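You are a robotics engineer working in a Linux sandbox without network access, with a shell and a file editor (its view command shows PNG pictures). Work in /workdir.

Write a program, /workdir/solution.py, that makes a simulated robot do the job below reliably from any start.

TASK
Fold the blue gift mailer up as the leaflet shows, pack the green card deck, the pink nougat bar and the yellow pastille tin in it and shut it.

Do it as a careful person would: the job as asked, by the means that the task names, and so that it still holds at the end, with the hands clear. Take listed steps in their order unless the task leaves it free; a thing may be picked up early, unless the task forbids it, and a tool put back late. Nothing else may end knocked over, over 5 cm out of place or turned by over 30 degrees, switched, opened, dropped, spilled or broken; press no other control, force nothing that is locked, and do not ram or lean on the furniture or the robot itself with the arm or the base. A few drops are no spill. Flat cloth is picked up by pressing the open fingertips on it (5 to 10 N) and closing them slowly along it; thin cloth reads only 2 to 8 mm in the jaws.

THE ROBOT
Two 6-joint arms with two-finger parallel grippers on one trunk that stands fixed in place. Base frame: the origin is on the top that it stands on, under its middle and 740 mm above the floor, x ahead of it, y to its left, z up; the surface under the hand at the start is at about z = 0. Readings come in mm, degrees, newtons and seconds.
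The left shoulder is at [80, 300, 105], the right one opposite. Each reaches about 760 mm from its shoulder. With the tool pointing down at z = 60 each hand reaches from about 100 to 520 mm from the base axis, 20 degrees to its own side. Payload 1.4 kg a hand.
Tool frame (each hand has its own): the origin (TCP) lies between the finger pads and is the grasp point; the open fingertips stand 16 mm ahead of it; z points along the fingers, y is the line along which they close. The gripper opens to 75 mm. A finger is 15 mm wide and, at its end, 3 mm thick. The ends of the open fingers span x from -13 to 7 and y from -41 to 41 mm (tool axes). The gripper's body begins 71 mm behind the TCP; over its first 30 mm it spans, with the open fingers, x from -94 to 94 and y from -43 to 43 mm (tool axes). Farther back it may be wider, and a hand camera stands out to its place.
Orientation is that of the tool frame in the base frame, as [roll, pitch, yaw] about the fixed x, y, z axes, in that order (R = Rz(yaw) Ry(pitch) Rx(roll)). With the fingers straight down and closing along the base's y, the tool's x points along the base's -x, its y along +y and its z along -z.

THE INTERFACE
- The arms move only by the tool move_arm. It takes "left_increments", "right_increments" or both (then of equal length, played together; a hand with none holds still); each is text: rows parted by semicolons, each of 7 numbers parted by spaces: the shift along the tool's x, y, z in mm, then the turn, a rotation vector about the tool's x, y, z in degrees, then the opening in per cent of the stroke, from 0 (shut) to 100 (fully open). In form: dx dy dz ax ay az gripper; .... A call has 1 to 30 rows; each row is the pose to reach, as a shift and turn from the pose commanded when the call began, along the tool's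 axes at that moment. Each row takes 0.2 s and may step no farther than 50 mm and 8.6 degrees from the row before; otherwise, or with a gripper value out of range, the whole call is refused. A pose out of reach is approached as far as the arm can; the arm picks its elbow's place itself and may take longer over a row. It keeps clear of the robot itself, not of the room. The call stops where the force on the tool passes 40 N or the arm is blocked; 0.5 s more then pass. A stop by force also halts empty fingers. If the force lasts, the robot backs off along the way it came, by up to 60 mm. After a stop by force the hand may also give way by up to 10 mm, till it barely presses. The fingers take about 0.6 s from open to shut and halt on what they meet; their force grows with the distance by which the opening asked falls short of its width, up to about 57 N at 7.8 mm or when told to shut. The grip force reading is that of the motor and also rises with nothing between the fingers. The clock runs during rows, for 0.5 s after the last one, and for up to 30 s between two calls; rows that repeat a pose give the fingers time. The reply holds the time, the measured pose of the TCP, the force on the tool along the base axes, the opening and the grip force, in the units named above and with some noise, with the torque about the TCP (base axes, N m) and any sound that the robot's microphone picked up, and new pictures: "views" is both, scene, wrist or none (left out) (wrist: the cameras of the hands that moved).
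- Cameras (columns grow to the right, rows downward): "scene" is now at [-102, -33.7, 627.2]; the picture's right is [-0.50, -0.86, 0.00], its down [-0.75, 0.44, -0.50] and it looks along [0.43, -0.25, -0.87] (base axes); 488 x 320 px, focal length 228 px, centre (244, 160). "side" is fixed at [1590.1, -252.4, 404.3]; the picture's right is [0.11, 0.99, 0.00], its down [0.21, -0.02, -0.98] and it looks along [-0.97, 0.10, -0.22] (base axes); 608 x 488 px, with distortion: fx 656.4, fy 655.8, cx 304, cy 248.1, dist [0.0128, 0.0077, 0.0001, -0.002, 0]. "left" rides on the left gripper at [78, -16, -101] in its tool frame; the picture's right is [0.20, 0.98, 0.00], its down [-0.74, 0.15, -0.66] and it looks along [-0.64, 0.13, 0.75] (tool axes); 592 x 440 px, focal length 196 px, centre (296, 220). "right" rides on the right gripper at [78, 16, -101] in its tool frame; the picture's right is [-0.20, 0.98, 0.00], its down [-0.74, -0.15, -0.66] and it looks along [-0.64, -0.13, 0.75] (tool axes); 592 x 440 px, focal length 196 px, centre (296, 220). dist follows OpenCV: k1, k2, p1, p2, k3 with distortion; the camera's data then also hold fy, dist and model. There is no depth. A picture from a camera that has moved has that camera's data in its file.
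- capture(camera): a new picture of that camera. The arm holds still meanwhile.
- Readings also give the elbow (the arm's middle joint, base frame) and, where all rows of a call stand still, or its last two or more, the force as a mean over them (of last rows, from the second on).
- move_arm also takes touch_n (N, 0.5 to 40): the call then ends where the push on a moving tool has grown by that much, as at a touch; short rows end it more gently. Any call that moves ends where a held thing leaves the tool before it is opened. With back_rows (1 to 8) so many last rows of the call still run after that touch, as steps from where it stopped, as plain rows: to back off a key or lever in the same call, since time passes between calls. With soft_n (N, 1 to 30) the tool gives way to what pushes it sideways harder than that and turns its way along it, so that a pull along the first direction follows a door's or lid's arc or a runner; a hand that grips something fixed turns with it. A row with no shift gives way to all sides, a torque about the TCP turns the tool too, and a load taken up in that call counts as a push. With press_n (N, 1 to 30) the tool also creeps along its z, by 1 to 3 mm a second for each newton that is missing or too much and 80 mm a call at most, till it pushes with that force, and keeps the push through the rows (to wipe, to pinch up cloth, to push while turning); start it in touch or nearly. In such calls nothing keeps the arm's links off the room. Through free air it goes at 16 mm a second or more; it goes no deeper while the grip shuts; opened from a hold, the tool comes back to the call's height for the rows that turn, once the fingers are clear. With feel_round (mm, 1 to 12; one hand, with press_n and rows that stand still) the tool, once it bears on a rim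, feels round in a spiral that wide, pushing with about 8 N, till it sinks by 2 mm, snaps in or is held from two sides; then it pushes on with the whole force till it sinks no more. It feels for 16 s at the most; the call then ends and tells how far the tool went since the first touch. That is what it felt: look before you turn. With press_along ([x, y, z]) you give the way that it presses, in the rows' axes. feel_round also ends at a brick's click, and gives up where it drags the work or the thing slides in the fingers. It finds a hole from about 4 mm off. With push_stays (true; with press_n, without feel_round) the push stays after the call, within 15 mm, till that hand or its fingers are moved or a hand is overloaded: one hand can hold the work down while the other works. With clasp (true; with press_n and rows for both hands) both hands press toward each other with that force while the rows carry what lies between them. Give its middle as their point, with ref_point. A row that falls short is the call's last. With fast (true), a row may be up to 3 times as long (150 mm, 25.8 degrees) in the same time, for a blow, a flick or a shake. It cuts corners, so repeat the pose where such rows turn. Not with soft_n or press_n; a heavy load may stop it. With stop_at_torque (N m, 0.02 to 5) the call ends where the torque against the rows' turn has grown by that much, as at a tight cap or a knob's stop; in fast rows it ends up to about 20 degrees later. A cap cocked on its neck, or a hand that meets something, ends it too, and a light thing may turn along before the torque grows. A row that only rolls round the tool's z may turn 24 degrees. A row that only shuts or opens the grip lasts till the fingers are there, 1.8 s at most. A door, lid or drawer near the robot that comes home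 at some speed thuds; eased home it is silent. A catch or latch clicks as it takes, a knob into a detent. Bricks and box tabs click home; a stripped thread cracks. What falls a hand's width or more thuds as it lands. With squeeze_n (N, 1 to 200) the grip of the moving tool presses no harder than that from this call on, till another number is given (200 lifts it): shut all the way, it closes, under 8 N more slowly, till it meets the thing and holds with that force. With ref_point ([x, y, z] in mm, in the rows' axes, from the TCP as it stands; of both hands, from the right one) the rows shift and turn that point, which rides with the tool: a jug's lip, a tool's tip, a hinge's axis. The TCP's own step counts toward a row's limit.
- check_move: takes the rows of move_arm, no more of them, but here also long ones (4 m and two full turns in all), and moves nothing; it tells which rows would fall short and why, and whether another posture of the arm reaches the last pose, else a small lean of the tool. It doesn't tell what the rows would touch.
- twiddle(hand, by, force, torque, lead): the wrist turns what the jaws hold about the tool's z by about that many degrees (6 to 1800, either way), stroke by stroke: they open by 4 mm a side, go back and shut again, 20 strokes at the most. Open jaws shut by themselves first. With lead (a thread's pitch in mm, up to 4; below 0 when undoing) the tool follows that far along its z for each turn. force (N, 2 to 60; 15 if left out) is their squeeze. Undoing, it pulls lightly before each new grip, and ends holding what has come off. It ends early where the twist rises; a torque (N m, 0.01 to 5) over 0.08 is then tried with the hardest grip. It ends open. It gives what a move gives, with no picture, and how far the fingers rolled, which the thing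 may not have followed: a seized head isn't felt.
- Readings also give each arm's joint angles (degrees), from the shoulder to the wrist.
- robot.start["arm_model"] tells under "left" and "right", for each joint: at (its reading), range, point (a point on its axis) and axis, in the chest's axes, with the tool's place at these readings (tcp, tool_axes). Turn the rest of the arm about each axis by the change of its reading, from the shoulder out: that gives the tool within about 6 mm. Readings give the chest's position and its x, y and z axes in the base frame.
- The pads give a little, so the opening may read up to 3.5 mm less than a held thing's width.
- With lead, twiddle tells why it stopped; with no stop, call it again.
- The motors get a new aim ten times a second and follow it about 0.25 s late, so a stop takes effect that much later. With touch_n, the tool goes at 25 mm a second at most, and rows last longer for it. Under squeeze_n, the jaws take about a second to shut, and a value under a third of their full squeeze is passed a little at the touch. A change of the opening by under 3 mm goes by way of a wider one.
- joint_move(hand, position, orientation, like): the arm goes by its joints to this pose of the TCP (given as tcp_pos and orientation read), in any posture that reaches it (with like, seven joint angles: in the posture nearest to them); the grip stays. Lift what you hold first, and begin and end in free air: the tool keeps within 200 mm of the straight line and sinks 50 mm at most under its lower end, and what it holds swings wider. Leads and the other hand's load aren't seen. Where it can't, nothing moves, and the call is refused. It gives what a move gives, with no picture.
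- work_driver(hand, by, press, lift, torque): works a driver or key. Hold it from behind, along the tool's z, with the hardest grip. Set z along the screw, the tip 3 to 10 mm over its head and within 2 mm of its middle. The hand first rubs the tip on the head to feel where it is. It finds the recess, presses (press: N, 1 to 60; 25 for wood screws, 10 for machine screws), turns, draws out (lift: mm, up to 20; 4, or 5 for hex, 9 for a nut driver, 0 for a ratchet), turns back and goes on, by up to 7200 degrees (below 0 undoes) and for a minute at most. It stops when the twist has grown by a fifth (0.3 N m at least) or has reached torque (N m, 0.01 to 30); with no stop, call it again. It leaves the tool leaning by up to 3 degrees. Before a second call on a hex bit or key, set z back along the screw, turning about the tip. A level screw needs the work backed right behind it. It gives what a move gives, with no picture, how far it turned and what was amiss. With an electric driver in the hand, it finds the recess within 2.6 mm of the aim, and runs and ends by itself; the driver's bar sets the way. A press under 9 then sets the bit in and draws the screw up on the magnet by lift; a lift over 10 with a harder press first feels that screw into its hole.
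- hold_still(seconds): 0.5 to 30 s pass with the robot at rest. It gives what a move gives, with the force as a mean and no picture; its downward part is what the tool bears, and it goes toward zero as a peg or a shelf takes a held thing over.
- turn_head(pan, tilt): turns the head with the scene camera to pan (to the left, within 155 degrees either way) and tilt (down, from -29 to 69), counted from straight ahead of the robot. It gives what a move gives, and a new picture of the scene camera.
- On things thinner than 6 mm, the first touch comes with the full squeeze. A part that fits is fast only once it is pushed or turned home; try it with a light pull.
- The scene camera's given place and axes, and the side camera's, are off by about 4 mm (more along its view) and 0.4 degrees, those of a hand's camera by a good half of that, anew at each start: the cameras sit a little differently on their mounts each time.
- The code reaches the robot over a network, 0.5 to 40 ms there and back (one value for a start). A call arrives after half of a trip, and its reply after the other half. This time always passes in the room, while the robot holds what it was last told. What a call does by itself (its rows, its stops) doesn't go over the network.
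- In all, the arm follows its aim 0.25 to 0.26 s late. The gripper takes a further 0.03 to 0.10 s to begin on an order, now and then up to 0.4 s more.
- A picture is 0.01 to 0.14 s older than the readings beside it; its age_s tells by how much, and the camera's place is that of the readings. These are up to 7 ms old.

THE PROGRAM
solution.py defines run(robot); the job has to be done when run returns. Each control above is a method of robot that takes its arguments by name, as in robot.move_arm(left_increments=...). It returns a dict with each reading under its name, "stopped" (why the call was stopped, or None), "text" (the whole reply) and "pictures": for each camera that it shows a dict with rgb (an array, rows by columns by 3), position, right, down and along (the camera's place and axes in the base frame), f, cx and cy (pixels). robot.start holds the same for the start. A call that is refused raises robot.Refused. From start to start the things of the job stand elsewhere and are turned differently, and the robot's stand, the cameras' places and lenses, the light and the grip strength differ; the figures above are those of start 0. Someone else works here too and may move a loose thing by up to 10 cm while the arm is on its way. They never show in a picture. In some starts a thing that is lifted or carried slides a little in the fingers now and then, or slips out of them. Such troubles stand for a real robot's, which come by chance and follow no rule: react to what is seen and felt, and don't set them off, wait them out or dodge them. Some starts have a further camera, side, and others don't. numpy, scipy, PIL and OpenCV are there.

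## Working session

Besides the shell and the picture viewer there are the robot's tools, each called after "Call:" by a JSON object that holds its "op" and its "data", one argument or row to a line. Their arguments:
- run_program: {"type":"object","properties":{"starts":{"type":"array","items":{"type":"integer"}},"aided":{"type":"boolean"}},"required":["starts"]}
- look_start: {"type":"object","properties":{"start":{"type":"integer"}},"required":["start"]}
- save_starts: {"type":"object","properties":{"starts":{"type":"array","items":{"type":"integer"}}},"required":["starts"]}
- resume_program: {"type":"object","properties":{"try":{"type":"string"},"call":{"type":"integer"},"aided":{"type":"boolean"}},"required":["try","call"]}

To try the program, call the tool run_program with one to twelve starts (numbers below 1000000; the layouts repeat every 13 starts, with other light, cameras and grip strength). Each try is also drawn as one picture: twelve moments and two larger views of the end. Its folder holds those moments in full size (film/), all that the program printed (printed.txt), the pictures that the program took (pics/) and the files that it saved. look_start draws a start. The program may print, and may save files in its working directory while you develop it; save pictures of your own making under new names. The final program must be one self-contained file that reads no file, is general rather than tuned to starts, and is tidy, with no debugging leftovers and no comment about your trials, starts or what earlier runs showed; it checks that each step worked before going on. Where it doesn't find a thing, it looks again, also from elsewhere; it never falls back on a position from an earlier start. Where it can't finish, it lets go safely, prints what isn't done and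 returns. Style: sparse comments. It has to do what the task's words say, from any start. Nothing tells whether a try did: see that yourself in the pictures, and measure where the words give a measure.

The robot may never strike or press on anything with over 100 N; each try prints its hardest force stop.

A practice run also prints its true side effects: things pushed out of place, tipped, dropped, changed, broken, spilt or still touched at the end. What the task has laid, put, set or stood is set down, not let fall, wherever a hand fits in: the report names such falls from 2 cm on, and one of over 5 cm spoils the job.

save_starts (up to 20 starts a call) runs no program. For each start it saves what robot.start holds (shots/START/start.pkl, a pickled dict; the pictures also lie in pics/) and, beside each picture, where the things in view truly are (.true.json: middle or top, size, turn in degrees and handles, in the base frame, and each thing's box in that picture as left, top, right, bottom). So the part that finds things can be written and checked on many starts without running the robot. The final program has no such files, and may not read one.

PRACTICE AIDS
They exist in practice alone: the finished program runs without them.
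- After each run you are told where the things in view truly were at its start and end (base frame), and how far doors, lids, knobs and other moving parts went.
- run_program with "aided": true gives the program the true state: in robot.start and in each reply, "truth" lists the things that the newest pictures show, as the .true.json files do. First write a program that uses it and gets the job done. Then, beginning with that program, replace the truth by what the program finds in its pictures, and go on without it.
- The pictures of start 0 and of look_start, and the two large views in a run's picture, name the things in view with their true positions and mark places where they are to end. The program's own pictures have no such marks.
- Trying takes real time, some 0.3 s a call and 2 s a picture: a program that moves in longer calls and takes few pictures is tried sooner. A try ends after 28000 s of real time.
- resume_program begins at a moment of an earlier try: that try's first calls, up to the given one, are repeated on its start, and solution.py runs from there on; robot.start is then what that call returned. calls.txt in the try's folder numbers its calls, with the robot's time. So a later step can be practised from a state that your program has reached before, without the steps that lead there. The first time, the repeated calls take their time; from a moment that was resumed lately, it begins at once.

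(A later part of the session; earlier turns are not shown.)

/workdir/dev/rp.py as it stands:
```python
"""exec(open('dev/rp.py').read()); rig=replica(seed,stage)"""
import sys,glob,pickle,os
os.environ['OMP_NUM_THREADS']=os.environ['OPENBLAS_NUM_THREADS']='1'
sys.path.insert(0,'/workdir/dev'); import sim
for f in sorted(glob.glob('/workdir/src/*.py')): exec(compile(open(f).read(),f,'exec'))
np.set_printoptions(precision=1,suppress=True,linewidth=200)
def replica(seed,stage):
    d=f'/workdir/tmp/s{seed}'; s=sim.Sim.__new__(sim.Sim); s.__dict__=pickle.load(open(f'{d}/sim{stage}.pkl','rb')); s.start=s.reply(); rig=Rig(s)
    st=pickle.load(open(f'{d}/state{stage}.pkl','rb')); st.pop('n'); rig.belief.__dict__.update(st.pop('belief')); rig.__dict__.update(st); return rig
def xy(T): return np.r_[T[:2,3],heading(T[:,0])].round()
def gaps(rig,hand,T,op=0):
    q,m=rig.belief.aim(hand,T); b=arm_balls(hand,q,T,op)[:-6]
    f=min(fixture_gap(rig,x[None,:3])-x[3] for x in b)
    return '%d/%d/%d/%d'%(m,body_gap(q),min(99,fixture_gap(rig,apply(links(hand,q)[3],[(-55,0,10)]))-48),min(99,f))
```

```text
truly, at the end (base frame, mm): blue gift mailer middle [199.0, 91.0, 2.0], turned -86.0 degrees; green card deck middle [358.0, 303.0, 8.0], turned 180.0 degrees; blue gift mailer inside top [203.0, 91.0, 3.0], turned -86.0 degrees; pink nougat bar middle [261.0, -309.0, 8.0], turned -180.0 degrees; yellow pastille tin middle [203.0, -416.0, 8.0], turned -38.0 degrees; blue gift mailer left inner wall middle [183.0, 300.0, 2.0], turned to -0.0 degrees (shut 90.0, open 0.0); mailer leaflet middle [442.0, -349.0, 133.0], turned -90.0 degrees; blue gift mailer left wall top middle [186.0, 260.0, 2.0], turned to -0.0 degrees (shut 90.0, open 0.0); blue gift mailer left outer wall middle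 [189.0, 221.0, 2.0], turned to 0.0 degrees (shut 90.0, open 0.0); blue gift mailer left back ear middle [279.0, 211.0, 2.0], turned to 0.1 degrees (shut 90.0, open 0.0); blue gift mailer left lid wing middle [369.0, 213.0, 2.0], turned to 0.0 degrees (shut 90.0, open 0.0); blue gift mailer left front ear middle [102.0, 198.0, 7.0], turned to 0.0 degrees (shut 90.0, open 0.0); oak napkin tray middle [210.0, 635.0, 18.0], turned -90.0 degrees; blue gift mailer right inner wall middle [215.0, -117.0, 2.0], turned to 0.0 degrees (shut 90.0, open 0.0); blue gift mailer back wall middle [290.0, 98.0, 2.0], turned to 0.1 degrees (shut 90.0, open 0.0); blue gift mailer right wall top middle [212.0, -78.0, 2.0], turned to -0.1 degrees (shut 90.0, open 0.0)
truly, parts that move: blue gift mailer left lid wing turns from 90 (shut) to 0 (open) degrees: 0 at the start, 0 to 0 on the way, 0 at the end; blue gift mailer left back ear turns from 90 (shut) to 0 (open) degrees: 0 at the start, 0 to 0.1 on the way, 0.1 at the end; blue gift mailer left inner wall turns from 90 (shut) to 0 (open) degrees: 0 at the start, 0 to 0 on the way, -0 at the end; blue gift mailer left wall top turns from 90 (shut) to 0 (open) degrees: 0 at the start, 0 to 0 on the way, -0 at the end; blue gift mailer left outer wall turns from 90 (shut) to 0 (open) degrees: -0 at the start, -0 to 0.2 on the way, 0 at the end; blue gift mailer right lid wing turns from 90 (shut) to 0 (open) degrees: 0 at the start, 0 to 0.1 on the way, 0.1 at the end; blue gift mailer lid turns from 90 (shut) to 0 (open) degrees: -0 at the start, -0.4 to -0 on the way, -0.1 at the end; blue gift mailer right back ear turns from 90 (shut) to 0 (open) degrees: 0 at the start, 0 to 0.1 on the way, 0.1 at the end
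failed

start 62: the program ran to its end; ended at 307 s after 149 calls; force stops 0; side effects: none; picture: runs/083_start62/film.png
truly, at the start (base frame, mm): blue gift mailer middle [131.0, 122.0, 2.0], turned -79.0 degrees; green card deck middle [292.0, 404.0, 8.0], turned -122.0 degrees; blue gift mailer inside top [135.0, 123.0, 3.0], turned -79.0 degrees; pink nougat bar middle [246.0, -290.0, 8.0], turned 50.0 degrees; yellow pastille tin middle [66.0, -162.0, 8.0], turned -97.0 degrees; mailer leaflet middle [432.0, -257.0, 133.0], turned -88.0 degrees; blue gift mailer left lid wing middle [286.0, 263.0, 2.0], turned to 0.0 degrees (shut 90.0, open 0.0); blue gift mailer tuck flap middle [390.0, 172.0, 2.0], turned to -0.0 degrees (shut 90.0, open 0.0); blue gift mailer lid middle [307.0, 156.0, 2.0], turned to -0.0 degrees (shut 90.0, open 0.0); blue gift mailer left back ear middle [197.0, 251.0, 2.0], turned to 0.0 degrees (shut 90.0, open 0.0); blue gift mailer back wall middle [220.0, 139.0, 2.0], turned to -0.0 degrees (shut 90.0, open 0.0); blue gift mailer right inner wall middle [170.0, -83.0, 2.0], turned to 0.0 degrees (shut 90.0, open 0.0); blue gift mailer right lid wing middle [327.0, 48.0, 2.0], turned to 0.0 degrees (shut 90.0, open 0.0); blue gift mailer right wall top middle [163.0, -45.0, 2.0], turned to 0.0 degrees (shut 90.0, open 0.0); blue gift mailer left outer wall middle [106.0, 250.0, 2.0], turned to -0.0 degrees (shut 90.0, open 0.0); blue gift mailer left inner wall middle [91.0, 327.0, 2.0], turned to 0.0 degrees (shut 90.0, open 0.0)
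truly, at the end (base frame, mm): blue gift mailer middle [189.0, 110.0, 2.0], turned -84.0 degrees; green card deck middle [292.0, 404.0, 8.0], turned -122.0 degrees; blue gift mailer inside top [193.0, 111.0, 3.0], turned -84.0 degrees; pink nougat bar middle [257.0, -312.0, 8.0], turned 0.0 degrees; yellow pastille tin middle [66.0, -162.0, 8.0], turned -97.0 degrees; blue gift mailer left inner wall middle [167.0, 318.0, 2.0], turned to -0.0 degrees (shut 90.0, open 0.0); blue gift mailer left wall top middle [171.0, 279.0, 2.0], turned to -0.0 degrees (shut 90.0, open 0.0); blue gift mailer left back ear middle [266.0, 233.0, 2.0], turned to 0.1 degrees (shut 90.0, open 0.0); blue gift mailer left outer wall middle [175.0, 240.0, 2.0], turned to 0.0 degrees (shut 90.0, open 0.0); mailer leaflet middle [435.0, -255.0, 133.0], turned -88.0 degrees; blue gift mailer left lid wing middle [355.0, 238.0, 2.0], turned to 0.0 degrees (shut 90.0, open 0.0); blue gift mailer left front ear middle [88.0, 214.0, 2.0], turned to 0.1 degrees (shut 90.0, open 0.0); blue gift mailer back wall middle [280.0, 120.0, 2.0], turned to 0.0 degrees (shut 90.0, open 0.0); blue gift mailer lid middle [368.0, 130.0, 2.0], turned to -0.0 degrees (shut 90.0, open 0.0); blue gift mailer right inner wall middle [212.0, -98.0, 2.0], turned to 0.1 degrees (shut 90.0, open 0.0); blue gift mailer front wall middle [100.0, 100.0, 2.0], turned to 0.1 degrees (shut 90.0, open 0.0)
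truly, parts that move: blue gift mailer left lid wing turns from 90 (shut) to 0 (open) degrees: 0 at the start, 0 to 0 on the way, 0 at the end; blue gift mailer tuck flap turns from 90 (shut) to 0 (open) degrees: -0 at the start, -0 to 0.2 on the way, 0.2 at the end; blue gift mailer lid turns from 90 (shut) to 0 (open) degrees: -0 at the start, -0 to -0 on the way, -0 at the end; blue gift mailer left back ear turns from 90 (shut) to 0 (open) degrees: 0 at the start, 0 to 0.1 on the way, 0.1 at the end; blue gift mailer back wall turns from 90 (shut) to 0 (open) degrees: -0 at the start, -0 to -0 on the way, 0 at the end; blue gift mailer right inner wall turns from 90 (shut) to 0 (open) degrees: 0 at the start, 0 to 0.1 on the way, 0.1 at the end; blue gift mailer right lid wing turns from 90 (shut) to 0 (open) degrees: 0 at the start, 0 to 0.1 on the way, 0.1 at the end; blue gift mailer right wall top turns from 90 (shut) to 0 (open) degrees: 0 at the start, -0.1 to 0 on the way, -0.1 at the end
failed

start 63: the program ran to its end; ended at 928 s after 403 calls; force stops 0; side effects: none; picture: runs/083_start63/film.png
truly, at the start (base frame, mm): blue gift mailer middle [185.0, 198.0, 2.0], turned -91.0 degrees; green card deck middle [435.0, 529.0, 8.0], turned 139.0 degrees; blue gift mailer inside top [189.0, 198.0, 3.0], turned -91.0 degrees; pink nougat bar middle [271.0, -62.0, 8.0], turned -112.0 degrees; yellow pastille tin middle [122.0, -116.0, 8.0], turned 124.0 degrees; blue gift mailer left lid wing middle [367.0, 303.0, 2.0], turned to 0.0 degrees (shut 90.0, open 0.0); blue gift mailer lid middle [365.0, 194.0, 2.0], turned to -0.0 degrees (shut 90.0, open 0.0); mailer leaflet middle [428.0, -171.0, 133.0], turned -91.0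 degrees; blue gift mailer tuck flap middle [450.0, 192.0, 2.0], turned to -0.0 degrees (shut 90.0, open 0.0); blue gift mailer left back ear middle [277.0, 310.0, 2.0], turned to 0.0 degrees (shut 90.0, open 0.0); blue gift mailer back wall middle [276.0, 196.0, 2.0], turned to -0.0 degrees (shut 90.0, open 0.0); blue gift mailer left outer wall middle [188.0, 328.0, 2.0], turned to -0.0 degrees (shut 90.0, open 0.0); blue gift mailer right lid wing middle [362.0, 85.0, 2.0], turned to 0.0 degrees (shut 90.0, open 0.0); blue gift mailer left wall top middle [189.0, 368.0, 2.0], turned to 0.0 degrees (shut 90.0, open 0.0); blue gift mailer left inner wall middle [190.0, 407.0, 2.0], turned to 0.0 degrees (shut 90.0, open 0.0); blue gift mailer right back ear middle [272.0, 82.0, 2.0], turned to 0.0 degrees (shut 90.0, open 0.0)
truly, at the end (base frame, mm): blue gift mailer middle [246.0, 114.0, 2.0], turned -95.0 degrees; green card deck middle [118.0, 505.0, 8.0], turned 30.0 degrees; blue gift mailer inside top [250.0, 114.0, 3.0], turned -95.0 degrees; pink nougat bar middle [252.0, -331.0, 8.0], turned 180.0 degrees; yellow pastille tin middle [-1.0, 507.0, 8.0], turned -89.0 degrees; blue gift mailer left inner wall middle [263.0, 323.0, 2.0], turned to 0.0 degrees (shut 90.0, open 0.0); blue gift mailer left wall top middle [260.0, 284.0, 2.0], turned to -0.1 degrees (shut 90.0, open 0.0); blue gift mailer left outer wall middle [257.0, 244.0, 2.0], turned to 0.1 degrees (shut 90.0, open 0.0); blue gift mailer left front ear middle [213.0, 207.0, 42.0], turned to 91.8 degrees (shut 90.0, open 0.0); blue gift mailer left lid wing middle [378.0, 213.0, 105.0], turned to -1.2 degrees (shut 90.0, open 0.0); blue gift mailer left back ear middle [306.0, 200.0, 44.0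], turned to 89.3 degrees (shut 90.0, open 0.0); mailer leaflet middle [441.0, -178.0, 133.0], turned -94.0 degrees; blue gift mailer front wall middle [182.0, 120.0, 36.0], turned to 74.6 degrees (shut 90.0, open 0.0); blue gift mailer lid middle [368.0, 104.0, 106.0], turned to -0.6 degrees (shut 90.0, open 0.0); blue gift mailer back wall middle [320.0, 108.0, 32.0], turned to 56.8 degrees (shut 90.0, open 0.0); blue gift mailer tuck flap middle [415.0, 100.0, 177.0], turned to 0.8 degrees (shut 90.0, open 0.0)
truly, parts that move: blue gift mailer left lid wing turns from 90 (shut) to 0 (open) degrees: 0 at the start, -2.1 to 1.5 on the way, -1.2 at the end; blue gift mailer lid turns from 90 (shut) to 0 (open) degrees: -0 at the start, -0.6 to 9.5 on the way, -0.6 at the end; blue gift mailer tuck flap turns from 90 (shut) to 0 (open) degrees: -0 at the start, -0 to 2.5 on the way, 0.8 at the end; blue gift mailer left back ear turns from 90 (shut) to 0 (open) degrees: 0 at the start, -0.1 to 156.3 on the way, 89.3 at the end; blue gift mailer back wall turns from 90 (shut) to 0 (open) degrees: -0 at the start, -0 to 113.9 on the way, 56.8 at the end; blue gift mailer left outer wall turns from 90 (shut) to 0 (open) degrees: -0 at the start, -0 to 0.8 on the way, 0.1 at the end; blue gift mailer right lid wing turns from 90 (shut) to 0 (open) degrees: 0 at the start, -2.3 to 0.2 on the way, -1.2 at the end; blue gift mailer left wall top turns from 90 (shut) to 0 (open) degrees: 0 at the start, -0.2 to 0 on the way, -0.1 at the end
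failed

start 64: the program ran to its end; ended at 978 s after 463 calls; force stops 2, the hardest at 50 N; side effects: none; picture: runs/083_start64/film.png
truly, at the start (base frame, mm): blue gift mailer middle [407.0, -212.0, 2.0], turned 111.0 degrees; green card deck middle [445.0, -538.0, 8.0], turned -100.0 degrees; blue gift mailer inside top [403.0, -213.0, 3.0], turned 111.0 degrees; pink nougat bar middle [96.0, -104.0, 8.0], turned -167.0 degrees; yellow pastille tin middle [235.0, 76.0, 8.0], turned 101.0 degrees; blue gift mailer left back ear middle [365.0, -350.0, 2.0], turned to 0.0 degrees (shut 90.0, open 0.0); blue gift mailer left outer wall middle [454.0, -333.0, 2.0], turned to -0.0 degrees (shut 90.0, open 0.0); blue gift mailer back wall middle [322.0, -245.0, 2.0], turned to -0.0 degrees (shut 90.0, open 0.0); blue gift mailer left wall top middle [468.0, -370.0, 2.0], turned to 0.0 degrees (shut 90.0, open 0.0); blue gift mailer left front ear middle [531.0, -286.0, 2.0], turned to -0.0 degrees (shut 90.0, open 0.0); blue gift mailer left inner wall middle [482.0, -407.0, 2.0], turned to 0.0 degrees (shut 90.0, open 0.0); blue gift mailer left lid wing middle [279.0, -378.0, 2.0], turned to 0.0 degrees (shut 90.0, open 0.0); blue gift mailer front wall middle [491.0, -179.0, 2.0], turned to -0.0 degrees (shut 90.0, open 0.0); blue gift mailer lid middle [239.0, -277.0, 2.0], turned to -0.0 degrees (shut 90.0, open 0.0); blue gift mailer right back ear middle [282.0, -138.0, 2.0], turned to 0.0 degrees (shut 90.0, open 0.0); blue gift mailer right outer wall middle [360.0, -91.0, 2.0], turned to -0.0 degrees (shut 90.0, open 0.0)
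truly, at the end (base frame, mm): blue gift mailer middle [283.0, 5.0, 2.0], turned -95.0 degrees; green card deck middle [286.0, 7.0, 11.0], turned -95.0 degrees; blue gift mailer inside top [287.0, 5.0, 3.0], turned -95.0 degrees; pink nougat bar middle [284.0, 6.0, 27.0], turned 85.0 degrees; yellow pastille tin middle [284.0, 8.0, 43.0], turned 85.0 degrees; blue gift mailer left wall top middle [291.0, 95.0, 75.0], turned to 87.8 degrees (shut 90.0, open 0.0); blue gift mailer left front ear middle [257.0, 98.0, 39.0], turned to 89.5 degrees (shut 90.0, open 0.0); blue gift mailer left outer wall middle [291.0, 98.0, 38.0], turned to 89.6 degrees (shut 90.0, open 0.0); blue gift mailer right wall top middle [275.0, -85.0, 75.0], turned to 85.1 degrees (shut 90.0, open 0.0); blue gift mailer left inner wall middle [291.0, 91.0, 39.0], turned to 91.6 degrees (shut 90.0, open 0.0); blue gift mailer left lid wing middle [292.0, 87.0, 47.0], turned to 89.2 degrees (shut 90.0, open 0.0); blue gift mailer left back ear middle [320.0, 92.0, 36.0], turned to 89.5 degrees (shut 90.0, open 0.0); blue gift mailer right outer wall middle [275.0, -88.0, 38.0], turned to 89.6 degrees (shut 90.0, open 0.0); blue gift mailer right front ear middle [241.0, -81.0, 39.0], turned to 89.5 degrees (shut 90.0, open 0.0); blue gift mailer right back ear middle [304.0, -87.0, 36.0], turned to 89.5 degrees (shut 90.0, open 0.0); blue gift mailer right inner wall middle [275.0, -81.0, 39.0], turned to 94.3 degrees (shut 90.0, open 0.0)
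truly, parts that move: blue gift mailer left back ear turns from 90 (shut) to 0 (open) degrees: 0 at the start, 0 to 153.1 on the way, 89.5 at the end; blue gift mailer left outer wall turns from 90 (shut) to 0 (open) degrees: -0 at the start, -0.1 to 91.5 on the way, 89.6 at the end; blue gift mailer back wall turns from 90 (shut) to 0 (open) degrees: -0 at the start, -0.1 to 133.6 on the way, 90.5 at the end; blue gift mailer left wall top turns from 90 (shut) to 0 (open) degrees: 0 at the start, -0.2 to 89.8 on the way, 87.8 at the end; blue gift mailer left front ear turns from 90 (shut) to 0 (open) degrees: -0 at the start, -1.9 to 168.6 on the way, 89.5 at the end; blue gift mailer left inner wall turns from 90 (shut) to 0 (open) degrees: 0 at the start, 0 to 110.2 on the way, 91.6 at the end; blue gift mailer left lid wing turns from 90 (shut) to 0 (open) degrees: 0 at the start, -5.7 to 110.6 on the way, 89.2 at the end; blue gift mailer front wall turns from 90 (shut) to 0 (open) degrees: -0 at the start, -0 to 135.4 on the way, 84.2 at the end
```

```bash
cd /workdir && N=8 ./sum runs/083_start* | cut -c1-220
```

```text
runs/083_start52: 5 call 193 t415 cpu5 FAILED Trouble('the mailer is not as it should be')
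   RETRY [fold_side:1994, roll_side:1924] stopped in row 3 (left hand): the force on the tool passed its limit at 47 N (the readings are from after the stop); the command
   RETRY [recover:2291, check:1077] the mailer is not as it should be
   RETRY [recover:2291, check:1077] the mailer is not as it should be
   RETRY [recover:2291, check:1077] the mailer is not as it should be
runs/083_start53: 16 call 485 t1076 cpu0 ALL DONE
   RETRY [raise_front:1474, fold_front:1454] the left hand fell short of its place
runs/083_start54: 0 call 31 t57 cpu12 FAILED Trouble('the left hand fell short of its place')
   RETRY [raise_front:1474, fold_front:1454] the left hand fell short of its place
   RETRY [raise_front:1474, fold_front:1454] the left hand fell short of its place
   RETRY [raise_front:1474, fold_front:1454] the left hand fell short of its place
runs/083_start55: 0 call 31 t53 cpu12 FAILED Trouble('the left hand fell short of its place')
   RETRY [raise_front:1474, fold_front:1454] the left hand fell short of its place
   RETRY [raise_front:1474, fold_front:1454] the left hand fell short of its place
runs/083_start57: 5 call 190 t409 cpu4 FAILED Trouble('the mailer is not as it should be')
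   RETRY [fold_side:1995, lock_side:1963, take_front:1527, check:1077] the mailer is not as it should be
   RETRY [recover:2291, check:1077] the mailer is not as it should be
   RETRY [recover:2291, check:1077] the mailer is not as it should be
   RETRY [recover:2291, check:1077] the mailer is not as it should be
runs/083_start58: 5 call 262 t573 cpu30 FAILED Trouble('the mailer is not as it should be')
   RETRY [raise_front:1474, fold_front:1454] the left hand fell short of its place
   RETRY [raise_front:1474, fold_front:1454] the left hand fell short of its place
   RETRY [fold_side:1995, lock_side:1963, take_front:1527, check:1077] the mailer is not as it should be
   RETRY [recover:2291, check:1077] the mailer is not as it should be
   RETRY [recover:2291, check:1077] the mailer is not as it should be
   RETRY [recover:2291, check:1077] the mailer is not as it should be
runs/083_start59: 5 call 226 t505 cpu4 FAILED Trouble('the mailer is not as it should be')
   RETRY [fold_side:1994, roll_side:1924] stopped in row 3 (left hand): the force on the tool passed its limit at 45 N (the readings are from after the stop); the command
   RETRY [recover:2291, check:1077] the mailer is not as it should be
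   RETRY [recover:2291, check:1077] the mailer is not as it should be
   RETRY [recover:2291, check:1077] the mailer is not as it should be
runs/083_start60: 5 call 197 t416 cpu4 FAILED Trouble('the right hand missed the front wall')
   RETRY [fold_side:1993, raise_side:1908, brace_walls:1849] the left hand fell short of its place
   RETRY [fold_side:1993, raise_side:1907, bring:1625, take_front:1532] the right hand missed the front wall
   RETRY [fold_side:1993, raise_side:1907, bring:1625, take_front:1532] the right hand missed the front wall
runs/083_start61: 0 call 31 t53 cpu12 FAILED Trouble('the left hand fell short of its place')
   RETRY [raise_front:1474, fold_front:1454] the left hand fell short of its place
   RETRY [raise_front:1474, fold_front:1454] the left hand fell short of its place
runs/083_start62: 0 call 32 t60 cpu12 FAILED Trouble('the left hand fell short of its place')
   RETRY [raise_front:1474, fold_front:1454] the left hand fell short of its place
   RETRY [raise_front:1474, fold_front:1454] the left hand fell short of its place
   RETRY [raise_front:1474, fold_front:1454] the left hand fell short of its place
runs/083_start63: 5 call 232 t564 cpu54 FAILED Trouble('the mailer is not as it should be')
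   RETRY [fold_side:1995, lock_side:1968] the right hand fell short of its place
   RETRY [fold_side:1995, lock_side:1963, take_front:1527, check:1077] the mailer is not as it should be
   RETRY [fold_side:1995, lock_side:1963, take_front:1527, check:1077] the mailer is not as it should be
runs/083_start64: 16 call 463 t978 cpu0 ALL DONE
   RETRY [pack:2057, lay_in:2049, travel:938] stopped in row 17 (right hand): the held thing left the tool; the commanded pose is now the measured one
```

```bash
cd /workdir && sed -n 1454p solution.py; grep -h '!!' runs/083_start{53,54,55,58,60,61,62,63}/out.txt | grep -v click | sed 's/[0-9]\+/N/g' | cut -c1-200 | sort | uniq -c | sort -rn | head; grep -n -A22 '> fold_front' runs/083_start54/out.txt | head -50 | cut -c1-220; sed -n 150,231p src/a_geom.py
```

```text
        rig.go(hand, *steps(WALK[:1], 60, 9), *steps(WALK[:2], 10), *steps(WALK[2:], 60, wait=0.2))
     97  !! N left  row N (row N: meet the robot's body; short by N.N mm and N.N degrees)
      6  !! N right row N (row N: meet the other arm; short by N.N mm and N.N degrees) the r 
      1  !! N the r 
      1  !! N the l 
      1  !! N stopp stopped in row N (right hand): the force on the tool passed its limit at N N (the readings are from after the stop); the commanded pose is now the measured one left  row N (row N: meet the
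      1  !! N stopp stopped in row N (left hand): the arm was blocked (hand on something outside); the commanded pose is now the measured one left  row N (row N: meet the robot's body; short by N.N mm and N.N
      1   !! N stopp stopped in row N (left hand): the force on the tool passed its limit at N N (the readings are from after the stop); the commanded pose is now the measured one
      1   !! N left  row N (row N: meet the robot's body; short by N.N mm and N.N degrees)
57:> fold_front call 63 t135
58- m 64 t139 r d[0 0 1] F[2 0 1] o0.0 | 204 94 2 -83 0
59- m 65 t142 l d[ 3 -1  3] F[0 0 1] o0.0 | 204 94 2 -83 0
60- m 66 t146 r d[ 1 -2  2] F[-1 -2  0] o0.0 | 204 94 2 -83 0
61- fit 68 rs 1.00 box [206.6  94.  -83.6] err [ 2.6  0.  -0.6] z2 t0
62- m 69 t148 r d[ 1 -1  2] F[-1 -1  1] o0.0 | 204 94 2 -83 0
63- m 70 t149 r d[-1  6 10] F[ 1 -3 10] o0.0 | 204 94 2 -83 0
64- m 71 t150 r d[-4 30 27] F[-1 -2 22] o0.0 | 204 94 2 -83 0
65- m 72 t151 r d[-1 33 27] F[ 0 -1 21] o0.0 | 204 94 2 -83 0
66- m 73 t158 l d[0 0 0] F[ 0 -1  0] o43.7 | 204 94 2 -83 0
67- fit 74 l 0.94 box [207.1  93.1 -83.4] err [ 3.1 -0.9 -0.4] z2 t0
68- m 75 t159 l d[1 1 0] F[-1  0  0] o43.7 | 204 94 2 -83 0
69- m 76 t160 l d[3 3 3] F[-2  3 18] o43.4 | 204 94 2 -83 0
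70- !! 77 left  row 10 (row 10: meet the robot's body; short by 2.0 mm and 4.0 degrees)
71- m 77 t163 l d[-17  -9 -10] F[-4 -1  1] o43.7 | 204 94 2 -83 0 F2
72- !! 78 left  row 1 (row 1: meet the robot's body; short by 4.0 mm and 2.0 degrees)
73- m 78 t163 l d[-20  -9 -25] F[-4 -1  1] o43.7 | 204 94 2 -83 0
74- !! 79 left  row 3 (row 3: meet the robot's body; short by 4.0 mm and 4.0 degrees)
75- m 79 t164 l d[-20  -9 -25] F[-5 -1  1] o43.7 | 204 94 2 -83 0
76- !! 80 left  row 2 (row 2: meet the robot's body; short by 3.0 mm and 4.0 degrees)
77- m 80 t165 l d[-20  -9 -25] F[-5 -2  0] o43.7 | 204 94 2 -83 0
78- !! 81 left  row 2 (row 2: meet the robot's body; short by 2.0 mm and 4.0 degrees)
79- m 81 t166 l d[-20 -10 -25] F[-4 -1  0] o43.7 | 204 94 2 -83 0
--
102:> fold_front call 99 t223
103- m 100 t225 l d[0 0 2] F[ 0  0 -1] o73.4 | 203 93 2 -83 0
104- m 101 t229 r d[ 0 -2  2] F[-2 -2  0] o0.0 | 203 93 2 -83 0
105- fit 103 rs 0.99 box [206.6  92.5 -83.6] err [ 3.6 -0.5 -0.6] z2 t0 F 3/1
106- m 104 t230 r d[ 0 -2  1] F[0 0 1] o0.0 | 203 93 2 -83 0
107- m 105 t231 r d[-2  6 10] F[ 2 -2 11] o0.0 | 203 93 2 -83 0
108- m 106 t233 r d[-5 29 26] F[ 0 -3 23] o0.0 | 203 93 2 -83 0
109- m 107 t234 r d[-4 34 27] F[ 0 -1 23] o0.0 | 203 93 2 -83 0
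110- !! 108 left  row 26 (row 26: meet the robot's body; short by 10.0 mm and 6.0 degrees)
111- m 108 t241 l d[23 -1  8] F[1 1 0] o44.4 | 203 93 2 -83 0
112- m 109 t242 l d[3 4 1] F[0 1 1] o44.4 | 203 93 2 -83 0
113- fit 111 l 0.94 box [207.1  92.4 -83.6] err [ 4.1 -0.6 -0.6] z2 t0
114- m 112 t244 l d[1 1 0] F[ 0 -1  0] o44.4 | 203 93 2 -83 0
115- m 113 t245 l d[2 2 2] F[-2  4 11] o44.0 | 203 93 2 -83 0
116- m 114 t246 l d[2 2 4] F[-4  1 19] o44.0 | 203 93 2 -83 0
117- !! 115 left  row 10 (row 10: meet the robot's body; short by 2.0 mm and 3.0 degrees)
118- m 115 t248 l d[-17  -8  -9] F[-6 -1  0] o44.4 | 204 93 2 -83 0 F3
119- !! 116 left  row 2 (row 2: meet the robot's body; short by 2.0 mm and 4.0 degrees)
120- m 116 t249 l d[-20  -9 -24] F[-7 -2  0] o44.4 | 204 93 2 -83 0
121- !! 117 left  row 5 (row 5: meet the robot's body; short by 1.0 mm and 5.0 degrees)
122- m 117 t251 l d[-19 -10 -24] F[-4  0  0] o44.2 | 204 93 2 -83 0
123- !! 118 left  row 1 (row 1: meet the robot's body; short by 4.0 mm and 2.0 degrees)
124- m 118 t252 l d[-19 -10 -24] F[-4  0  0] o44.4 | 204 93 2 -83 0
--
152:> fold_front call 145 t317
153- m 146 t321 r d[-1 -1  2] F[ 1 -2  2] o0.0 | 217 98 2 -79 0
    shares = np.clip((balls * (b - a)).sum(2) / ((b - a) ** 2).sum(1), 0, 1)
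    gaps = (norm(balls - shares[..., None] * (b - a), axis=2) - BARS[:, 6]).min(1)
    return (gaps - np.r_[HAND_BULK[:, 3], WRIST_BULK[:, 3]]).min() - 6


def guard_balls(hand, q, opening):
    frames = np.array([shift(*shoulder(hand)[:2]), *links(hand, q)])[GUARD[:, 0]]
    places = GUARD[:, 1:4].astype(float)
    places[-4:, 1] += np.sign(places[-4:, 1]) * opening / 2
    return np.c_[np.einsum("nij,nj->ni", frames[:, :3, :3], places) + frames[:, :3, 3], GUARD[:, 4]]


def balls_gap(a, b):
    return (norm(a[:, None, :3] - b[:, :3], axis=2) - a[:, 3:] - b[:, 3]).min()


def hand_shapes(hand, opening):
    """Corners of the convex parts of a hand in its own frame."""
    shapes = []
    for s, sections in itertools.product((1, -1), (FINGER[:4], FINGER[3:])):
        shapes.append(np.vstack([cuboid((x, 5 - z / 40), (s * opening / 2, s * (opening / 2 + thick)), (z,))
                                 for z, x, thick in sections]))
    shapes.append(cuboid((-95, 7), (-43, 43), (-111, -80)))
    shapes.append(np.array([(32 * cos(a) - 45, 32 * sin(a), z) for a in range(0, 360, 45) for z in (-215, -111)]))
    shapes.append(cuboid((66, 100), (-20, 20), (-145, -110)) + 16 * SIGN[hand] * Y)
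    shapes.append(cuboid((-20, 70), (-5, 5), (-140, -125)) + 10 * SIGN[hand] * Y)
    return shapes


def arm_shapes(hand, q):
    chain = links(hand, q)
    return [apply(chain[0], cuboid((-34, 34), (-36, 36), (-40, UPPER))),
            apply(chain[1], cuboid((-90, 34), (-42, 42), (-34, 60))),
            apply(chain[1], cuboid((-92, -28), (-34, 34), (0, 275))),
            apply(chain[3], cuboid((-32, 78), (-34, 34), (-WRIST - 30, 32))),
            cuboid((-42, 42), (-42, 42), (-105, 0)) + shoulder(hand)]


# ---------------------------------------------------------------- the mailer

CARD = 3.0
PIVOT = CARD / 2


def make_panels():
    """name: parent, point on the crease, axis of the crease, outline in the flat blank."""
    def whole(half):
        return half + [(-x, y) for x, y in half[::-1]]

    ear = [(90, 57), (135, 56.5), (140, 61), (140, 108), (117, 124), (90, 124.5)]
    wing = [(82, 129), (95, 131), (108, 136), (120, 144.5), (133, 156), (146.5, 172), (146.5, 202.5), (82, 225)]
    tuck = [(79.5, 231.6), (79.5, 273), (77.5, 283), (72.5, 290.5), (65, 295.7), (56, 297.5)]
    panels = {"base": (None, (0, 0), X, whole([(93, -54), (93, 54)])),
              "front": ("base", (0, -54), -X, whole([(90, -127), (90, -54)])),
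              "back": ("base", (0, 54), X, whole([(90, 54), (90, 127)])),
              "lid": ("back", (0, 127), X, whole([(83, 127), (83, 231.6)])),
              "tuck": ("lid", (0, 231.6), X, whole(tuck))}
    for side, s in SIGN.items():
        for name, parent, outline in (
                ("front ear", "front", [(x, -y) for x, y in ear[::-1]]),
                ("back ear", "back", ear),
                ("wing", "lid", wing),
                ("outer", "base", [(93, -54), (166.4, -54), (166.4, 54), (93, 54)]),
                ("top", f"{side} outer", [(166.4, -51), (173, -51), (173, 51), (166.4, 51)]),
                ("inner", f"{side} top", [(173, -51), (243.5, -48), (243.5, 48), (173, 51)])):
            panels[f"{side} {name}"] = (parent, (s * outline[0][0], 0), -s * Y, [(s * x, y) for x, y in outline[::s]])
    return {name: (parent, np.array([*point, PIVOT]), axis, np.array([(x, y, PIVOT) for x, y in outline]))
            for name, (parent, point, axis, outline) in panels.items()}


PANELS = make_panels()
CREASES = list(PANELS)[1:]
ITEMS = {"green card deck": (88, 57, 16), "pink nougat bar": (115, 36, 16), "yellow pastille tin": (75, 50, 16)}


def fold(angles, base=np.eye(4)):
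    """For each panel, the pose that takes it from the flat blank to where these angles put it."""
    poses = {"base": base}
    for name in CREASES:
        parent, point, axis, _ = PANELS[name]
        poses[name] = poses[parent] @ turn(angles.get(name, 0) * axis, point)
    return poses
```

```bash
cd /workdir && sed -n 60,153p src/a_geom.py; cat dev/shorts.py; ls dev runs | tr '\n' ' ' | cut -c1-3000
```

```text
def turn_of(pose):
    return Rotation.from_matrix(pose[:3, :3]).as_rotvec(degrees=True)


def planar(x, y, yaw):
    return shift(x, y) @ turn(yaw * Z)


def apply(pose, points):
    return np.asarray(points, float) @ pose[:3, :3].T + pose[:3, 3]


def blend(a, b, share):
    pose = a @ turn(share * turn_of(inv(a) @ b))
    pose[:3, 3] += share * (b[:3, 3] - a[:3, 3])
    return pose


def cuboid(xs, ys, zs):
    return np.array(list(itertools.product(xs, ys, zs)), float)


# ---------------------------------------------------------------- the arms

LOW = np.array([-148.0, -88, 2, -88, 2, -118])
HIGH = np.array([173.0, 118, 175, 88, 178, 118])
UPPER, FORE, WRIST = 264.0, np.array([-60.0, 0, 245]), 74.0
WRIST_TO_TIP = np.array([45.0, 0, 182.3])
TIP_TO_TCP = shift(-1, 0, -16)
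STROKE = 75.0
# Sections of a finger: z, least x and thickness.
FINGER = [(0, -5, 1.5), (-16, -15, 3.5), (-27, -25, 5.5), (-56, -57, 16), (-70, -93, 21), (-80, -93, 21)]
# Spheres on the right hand and wrist, and the bars that the robot keeps them off: upper arm, foot and mast.
HAND_BULK = np.array([(85, 17, -127, 22), (65, 14, -130, 15), (31, 8, -139, 18), (-45, 0, -170, 38), (-79, 20, -90, 30),
                      (-86, -16, -63, 14), (-34, 20, -86, 26), (-59, -32, -88, 16), (-1, 25, -84, 20),
                      (-5, -35, -89, 17), (-4, -2, -12, 18)])
WRIST_BULK = np.array([(38, -3, 21, 32), (-57, -9, 25, 43), (0, 0, -WRIST, 46)])
BARS = np.array([(0, -6, 36, -50, 20, 255, 38), (-2, -2, 12, -3, 1, -5, 40), (61, -292, 12, 75, -307, 69, 36),
                 (66, -373, 28, 71, -224, 39, 25), (30, 3, 0, -183, -8, 600, 14), (12, -1, 35, -12, 0, 82, 32)], float)
# Link, place and radius of the spheres that the robot keeps off the other arm's; the last four are on the fingers.
GUARD = np.array([*[(0, 0, y, 26, 57) for y in (-67, 0, 67)], (0, 0, 0, 90, 56),
                  *[(1, 0, 0, z, 37) for z in range(0, 221, 44)], (2, -30, 0, 0, 78),
                  *[(2, -42, 0, z, 56) for z in range(30, 200, 55)], (3, 0, 0, 8, 48),
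                  (4, -63, 0, 5, 39), (4, 28, 0, 7, 33), (5, 80, 0, -121, 24), (5, -47, 0, -162, 28),
                  *[(5, x, s * y, z, radius) for x, y, z, radius in ((-8, 37, -94, 16), (-89, 24, -78, 12), (-8, 1, -12, 14))
                    for s in (1, -1)]])


def shoulder(hand):
    return np.array([60.0, -300 * SIGN[hand], 105.1])


def links(hand, q):
    """Poses of the shoulder, elbow, forearm's end, wrist and fingertips."""
    s = SIGN[hand]
    chain = [shift(*shoulder(hand)) @ turn(s * q[0] * Z) @ shift(20) @ turn(q[1] * Y)]
    chain.append(chain[-1] @ shift(z=UPPER) @ turn(q[2] * Y))
    chain.append(chain[-1] @ shift(*FORE) @ turn(q[3] * Y))
    chain.append(chain[-1] @ shift(z=WRIST))
    chain.append(chain[-1] @ turn(s * (q[4] - 90) * X) @ turn(s * q[5] * Z) @ shift(*WRIST_TO_TIP))
    return chain


def solve(hand, pose):
    """Joint angles for a pose, and how far they keep from the limits."""
    s = SIGN[hand]
    wrist = apply(pose, -WRIST_TO_TIP) - shoulder(hand)
    swing = heading(wrist)
    back = turn(-swing * Z)
    rest = back @ pose
    pitch = heading(rest[[2, 0], 2]) % 360
    rest = turn(-pitch * Y) @ rest
    side = heading([rest[2, 2], -rest[1, 2]])
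    roll = heading((turn(-side * X) @ rest)[:2, 0])
    x, _, z = apply(back, wrist) - [20 + WRIST * sin(pitch), 0, WRIST * cos(pitch)]
    span, fore = np.hypot(x, z), norm(FORE)
    bend = np.degrees(np.arccos(np.clip((span ** 2 - UPPER ** 2 - fore ** 2) / (2 * UPPER * fore), -1, 1)))
    lift = heading([z, x]) - heading([UPPER + fore * cos(bend), fore * sin(bend)])
    elbow = bend - heading(FORE[[2, 0]])
    q = np.array([s * swing, lift, elbow, pitch - lift - elbow, 90 + s * side, s * roll])
    return q, min((q - LOW).min(), (HIGH - q).min(), (UPPER + fore - 6 - span) / 2)


def body_gap(q):
    """Clearance of a hand from its own arm and from the mast."""
    chain, ends = links("right", q), BARS[:, :6].reshape(-1, 2, 3)
    a, b = np.vstack([apply(chain[0], ends[:2]), ends[2:]]).swapaxes(0, 1)
    balls = np.vstack([apply(chain[4], HAND_BULK[:, :3]), apply(chain[3], WRIST_BULK[:, :3])])[:, None] - a
    shares = np.clip((balls * (b - a)).sum(2) / ((b - a) ** 2).sum(1), 0, 1)
    gaps = (norm(balls - shares[..., None] * (b - a), axis=2) - BARS[:, 6]).min(1)
    return (gaps - np.r_[HAND_BULK[:, 3], WRIST_BULK[:, 3]]).min() - 6

exec(open('/workdir/dev/rp.py').read())
for d in sys.argv[1:]:
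    L=pickle.load(open(d+'/log.pkl','rb')); last=np.zeros(6)
    for r in L:
        for k,t in r.items():
            if 'out of reach' in k:
                h=k.split()[0]; q=np.delete(r[h+'_joint angles'],2); o=np.delete(r[OTHER[h]+'_joint angles'],2)
                if abs(q-last).max()>6: print(d[-7:],r['n'],h[0],q.round(),links(h,q)[4][:3,3].round(),'gap %.0f oth %.0f'%(body_gap(q),balls_gap(guard_balls(h,q,r[h+'_opening']),guard_balls(OTHER[h],o,r[OTHER[h]+'_opening']))),o.round(),re.sub(r".*?: the arm would ",'',t)[:40])
                last=q
dev: bodyfit.py bodyfit2.py bot.py cl.py dry.py e1.py e10.py e2.py e3.py e4.py e5.py e6.py e7.py e8.py e9.py ex.py items.py kin.py ld.py leaf4.pkl lg.py lib0.py mont.py p1.py p2.py rel.py rp.py shorts.py sim.py srch.py sub.py t1.py t2.py t3.py t4.py t5.py t6.py t7.py t8.py t9.py tab.py trace.py vis0.py vt.py x3.py x_arms.py x_arms2.py x_body.py x_creep.py x_dbg.py x_p.py x_seat.py x_wall.py  runs: 002_start3 003_start3 004_start3 005_start3 006_start3 007_start3 008_start3 009_start3 010_start3 011_start3 012_start11 012_start12 012_start4 013_start11 013_start12 013_start3 013_start5 013_start6 014_start12 014_start3 015_start12 015_start3 016_start3 017_start12 018_start12 018_start3 019_start3 020_start3 021_start3 022_start3 023_start3 024_start3 025_start3 026_start3 027_start3 028_start3 029_start3 030_start3 031_start3 032_start3 033_start3 034_start3 035_start3 036_start3 037_start0 038_start3 039_start3 040_start3 041_start3 042_start3 043_start3 044_start3 045_start3 046_start3 047_start3 048_start3 049_start3 050_start3 051_start3 052_start3 053_start3 054_start3 055_start3 056_start3 057_start3 058_start3 059_start3 060_start3 061_start3 062_start3 063_start3 064_start3 065_start3 066_start3 067_start3 068_start3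 069_start3 070_start3 072_start3 073_start3 074_start3 075_start3 076_start3 077_start3 078_start3 079_start39 079_start41 079_start49 080_start39 081_start39 081_start41 081_start42 081_start49 082_start0 082_start5 082_start7 083_start52 083_start53 083_start54 083_start55 083_start57 083_start58 083_start59 083_start60 083_start61 083_start62 083_start63 083_start64 
```

```bash
cd /workdir && python dev/shorts.py runs/083_start* | cut -c1-170; cat dev/bodyfit2.py
```

```text
start53 92 l [ 93. -21. 147.  55.  93. -78.] [106. 150.   3.] gap 21 oth 75 [ 51.  25. 106.  27.  71.  54.] meet the robot's body; short by 1.0 mm a
start53 137 l [104. -22. 150.  53. 105. -70.] [113. 148.   9.] gap 15 oth 91 [ 51.  24. 107.  27.  71.  52.] meet the robot's body; short by 8.0 mm a
start54 77 l [ 97. -17. 144.  57.  90. -72.] [ 86. 151.   4.] gap 24 oth 82 [ 52.  24. 106.  27.  71.  50.] meet the robot's body; short by 2.0 mm a
start54 108 l [ 91. -17. 136.  65.  89. -64.] [ 95. 151.  36.] gap 32 oth 71 [ 52.  24. 106.  28.  70.  50.] meet the robot's body; short by 10.0 mm 
start54 115 l [ 97. -17. 144.  57.  90. -72.] [ 86. 151.   5.] gap 24 oth 83 [ 52.  24. 106.  28.  70.  50.] meet the robot's body; short by 2.0 mm a
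start54 160 l [104. -21. 148.  53. 103. -65.] [104. 145.   9.] gap 19 oth 99 [51. 29. 99. 32. 68. 44.] meet the robot's body; short by 0.0 mm a
start55 124 l [105. -20. 145.  54.  87. -67.] [ 52. 144.   5.] gap 25 oth 109 [ 49.  25. 106.  31.  71.  50.] meet the robot's body; short by 11.0 mm 
start55 155 l [ 90. -21. 137.  64.  88. -56.] [ 93. 150.  42.] gap 33 oth 95 [ 49.  25. 106.  31.  71.  49.] meet the robot's body; short by 5.0 mm a
start55 162 l [104. -20. 144.  54.  87. -67.] [ 52. 144.   5.] gap 26 oth 110 [ 49.  25. 106.  31.  71.  49.] meet the robot's body; short by 11.0 mm 
start58 71 l [110. -20. 145.  54.  91. -64.] [ 50. 145.   7.] gap 25 oth 104 [ 54.  16. 119.  22.  73.  54.] meet the robot's body; short by 2.0 mm a
start58 74 l [118. -20. 146.  54. 100. -55.] [ 56. 147.  10.] gap 25 oth 115 [ 54.  16. 119.  22.  73.  54.] meet the robot's body; short by 1.0 mm a
start58 101 l [108. -21. 145.  55.  90. -67.] [ 55. 145.   7.] gap 25 oth 102 [ 53.  16. 119.  21.  73.  54.] meet the robot's body; short by 2.0 mm a
start58 102 l [117. -22. 147.  53. 100. -58.] [ 60. 145.   9.] gap 22 oth 115 [ 53.  16. 119.  21.  73.  54.] meet the robot's body; short by 2.0 mm a
start60 223 l [  96.  -37.  161.   36.  135. -118.] [196. 105.  72.] gap 1 oth 100 [ 50.  -4. 124.  51.  56. -84.] meet the robot's body; short by 8.0 mm a
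start61 71 l [117. -19. 146.  52.  96. -60.] [ 42. 141.   5.] gap 30 oth 94 [ 56.  15. 120.  19.  74.  61.] meet the robot's body; short by 1.0 mm a
start61 113 l [104. -17. 144.  54.  85. -66.] [ 48. 147.   1.] gap 21 oth 98 [ 52.  21. 111.  24.  70.  51.] meet the robot's body; short by 8.0 mm a
start62 65 l [110. -18. 143.  54.  88. -63.] [ 39. 144.   4.] gap 19 oth 86 [ 54.  26. 105.  29.  72.  51.] meet the robot's body; short by 8.0 mm a
start62 76 l [ 98. -20. 135.  67.  90. -59.] [ 76. 150.  50.] gap 32 oth 93 [ 52.  19. 104.  37.  72.  48.] meet the robot's body; short by 11.0 mm 
start62 101 l [109. -17. 143.  55.  87. -63.] [ 40. 146.   4.] gap 18 oth 85 [ 54.  26. 104.  30.  72.  50.] meet the robot's body; short by 4.0 mm a
start62 125 l [ 66. -19. 138.  66.  89. -42.] [133. 199.  36.] gap 22 oth 33 [ 54.  26. 104.  30.  72.  50.] meet the robot's body; short by 11.0 mm 
start62 133 l [110. -18. 144.  54.  88. -62.] [ 39. 145.   4.] gap 19 oth 87 [ 54.  26. 104.  30.  72.  50.] meet the robot's body; short by 8.0 mm a
start63 287 r [ 76.  30.  84.  55. 129.  82.] [242. 110.  49.] gap 115 oth 18 [ 18. -38. 143.  64.  70. -80.] meet the other arm; short by 4.0 mm and 
import os,sys; os.environ['OMP_NUM_THREADS']=os.environ['OPENBLAS_NUM_THREADS']='1'
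__name__='x'; exec(open('/workdir/dev/bodyfit.py').read())
from scipy.optimize import least_squares
D+=[('left',3,np.array([64.8,-38.1,150.5,32.5,85.6,-22.7]),True,'',''),('left',3,np.array([64.4,-39.9,148.9,34.7,85.4,-23.]),True,'','')]
# everything as the right arm; frames: 0 world,1 foot,2 turret,3..7 chain
F=np.array([[np.eye(4),shift(60,-300),shift(60,-300,105)@turn(q[0]*Z),*links('right',q)] for h,op,q,*_ in D]); hit=np.array([d[3] for d in D])
HB=[(7,80,16,-112,28),(7,85,16,-140,28),(7,30,5,-132,18),(7,-45,0,-170,38),*[(7,x,s*y,-88,22) for x,y in((-85,30),(-45,40),(-8,35)) for s in(1,-1)],(6,30,0,5,45),(6,-63,0,5,42),(5,0,0,8,44),(7,-10,0,-25,22)]
BB=[(3,0,0,0,0,0,264,36),(3,0,-15,0,0,15,0,42),(1,0,0,10,0,0,60,50),(1,0,-100,0,0,100,0,47),(0,30,0,0,-182,0,600,21),(0,0,0,0,0,0,80,36)]
hf=[b[0] for b in HB]; bf=[b[0] for b in BB]
x0=np.r_[np.array(HB,float)[:,1:].ravel(),np.array(BB,float)[:,1:].ravel()]
def gaps(x):
    H=x[:4*len(HB)].reshape(-1,4); B=x[4*len(HB):].reshape(-1,7)
    ap=lambda f,p:np.einsum('nkij,kj->nki',F[:,f,:3,:3],p)+F[:,f][...,:3,3]
    P=ap(hf,H[:,:3])[:,:,None]; a=ap(bf,B[:,:3])[:,None]; b=ap(bf,B[:,3:6])[:,None]
    s=np.clip(((P-a)*(b-a)).sum(-1)/((b-a)**2).sum(-1),0,1)
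    return norm(P-a-s[...,None]*(b-a),axis=-1)-H[:,3,None]-B[:,6]
def res(x,T):
    g=gaps(x).reshape(len(D),-1); m=g.min(1); m=m-T*np.log(np.exp(-(g-m[:,None])/T).sum(1))
    return np.r_[np.where(hit,m*np.where(m>0,1.3,1),np.minimum(m,0)),(x-x0)*.12]
x=x0
for T in(3,.5): x=least_squares(res,x,args=(T,),max_nfev=25,loss='soft_l1',f_scale=5).x
g=gaps(x.round()); m=g.min((1,2)); print(np.percentile(m[hit],[0,2,10,50,90,98,100]),np.percentile(m[~hit],[0,1,5]))
H=x[:4*len(HB)].reshape(-1,4).round().astype(int); B=x[4*len(HB):].reshape(-1,7).round().astype(int)
print([(f,*map(int,h)) for f,h in zip(hf,H)],np.bincount(g.min(2).argmin(1)[hit])); print([(f,*map(int,h)) for f,h in zip(bf,B)],np.bincount(g.min(1).argmin(1)[hit]))
for i in np.nonzero(hit&(m>6))[0]: print(D[i][:3],m[i].round(),np.unravel_index(g[i].argmin(),g[i].shape))
```

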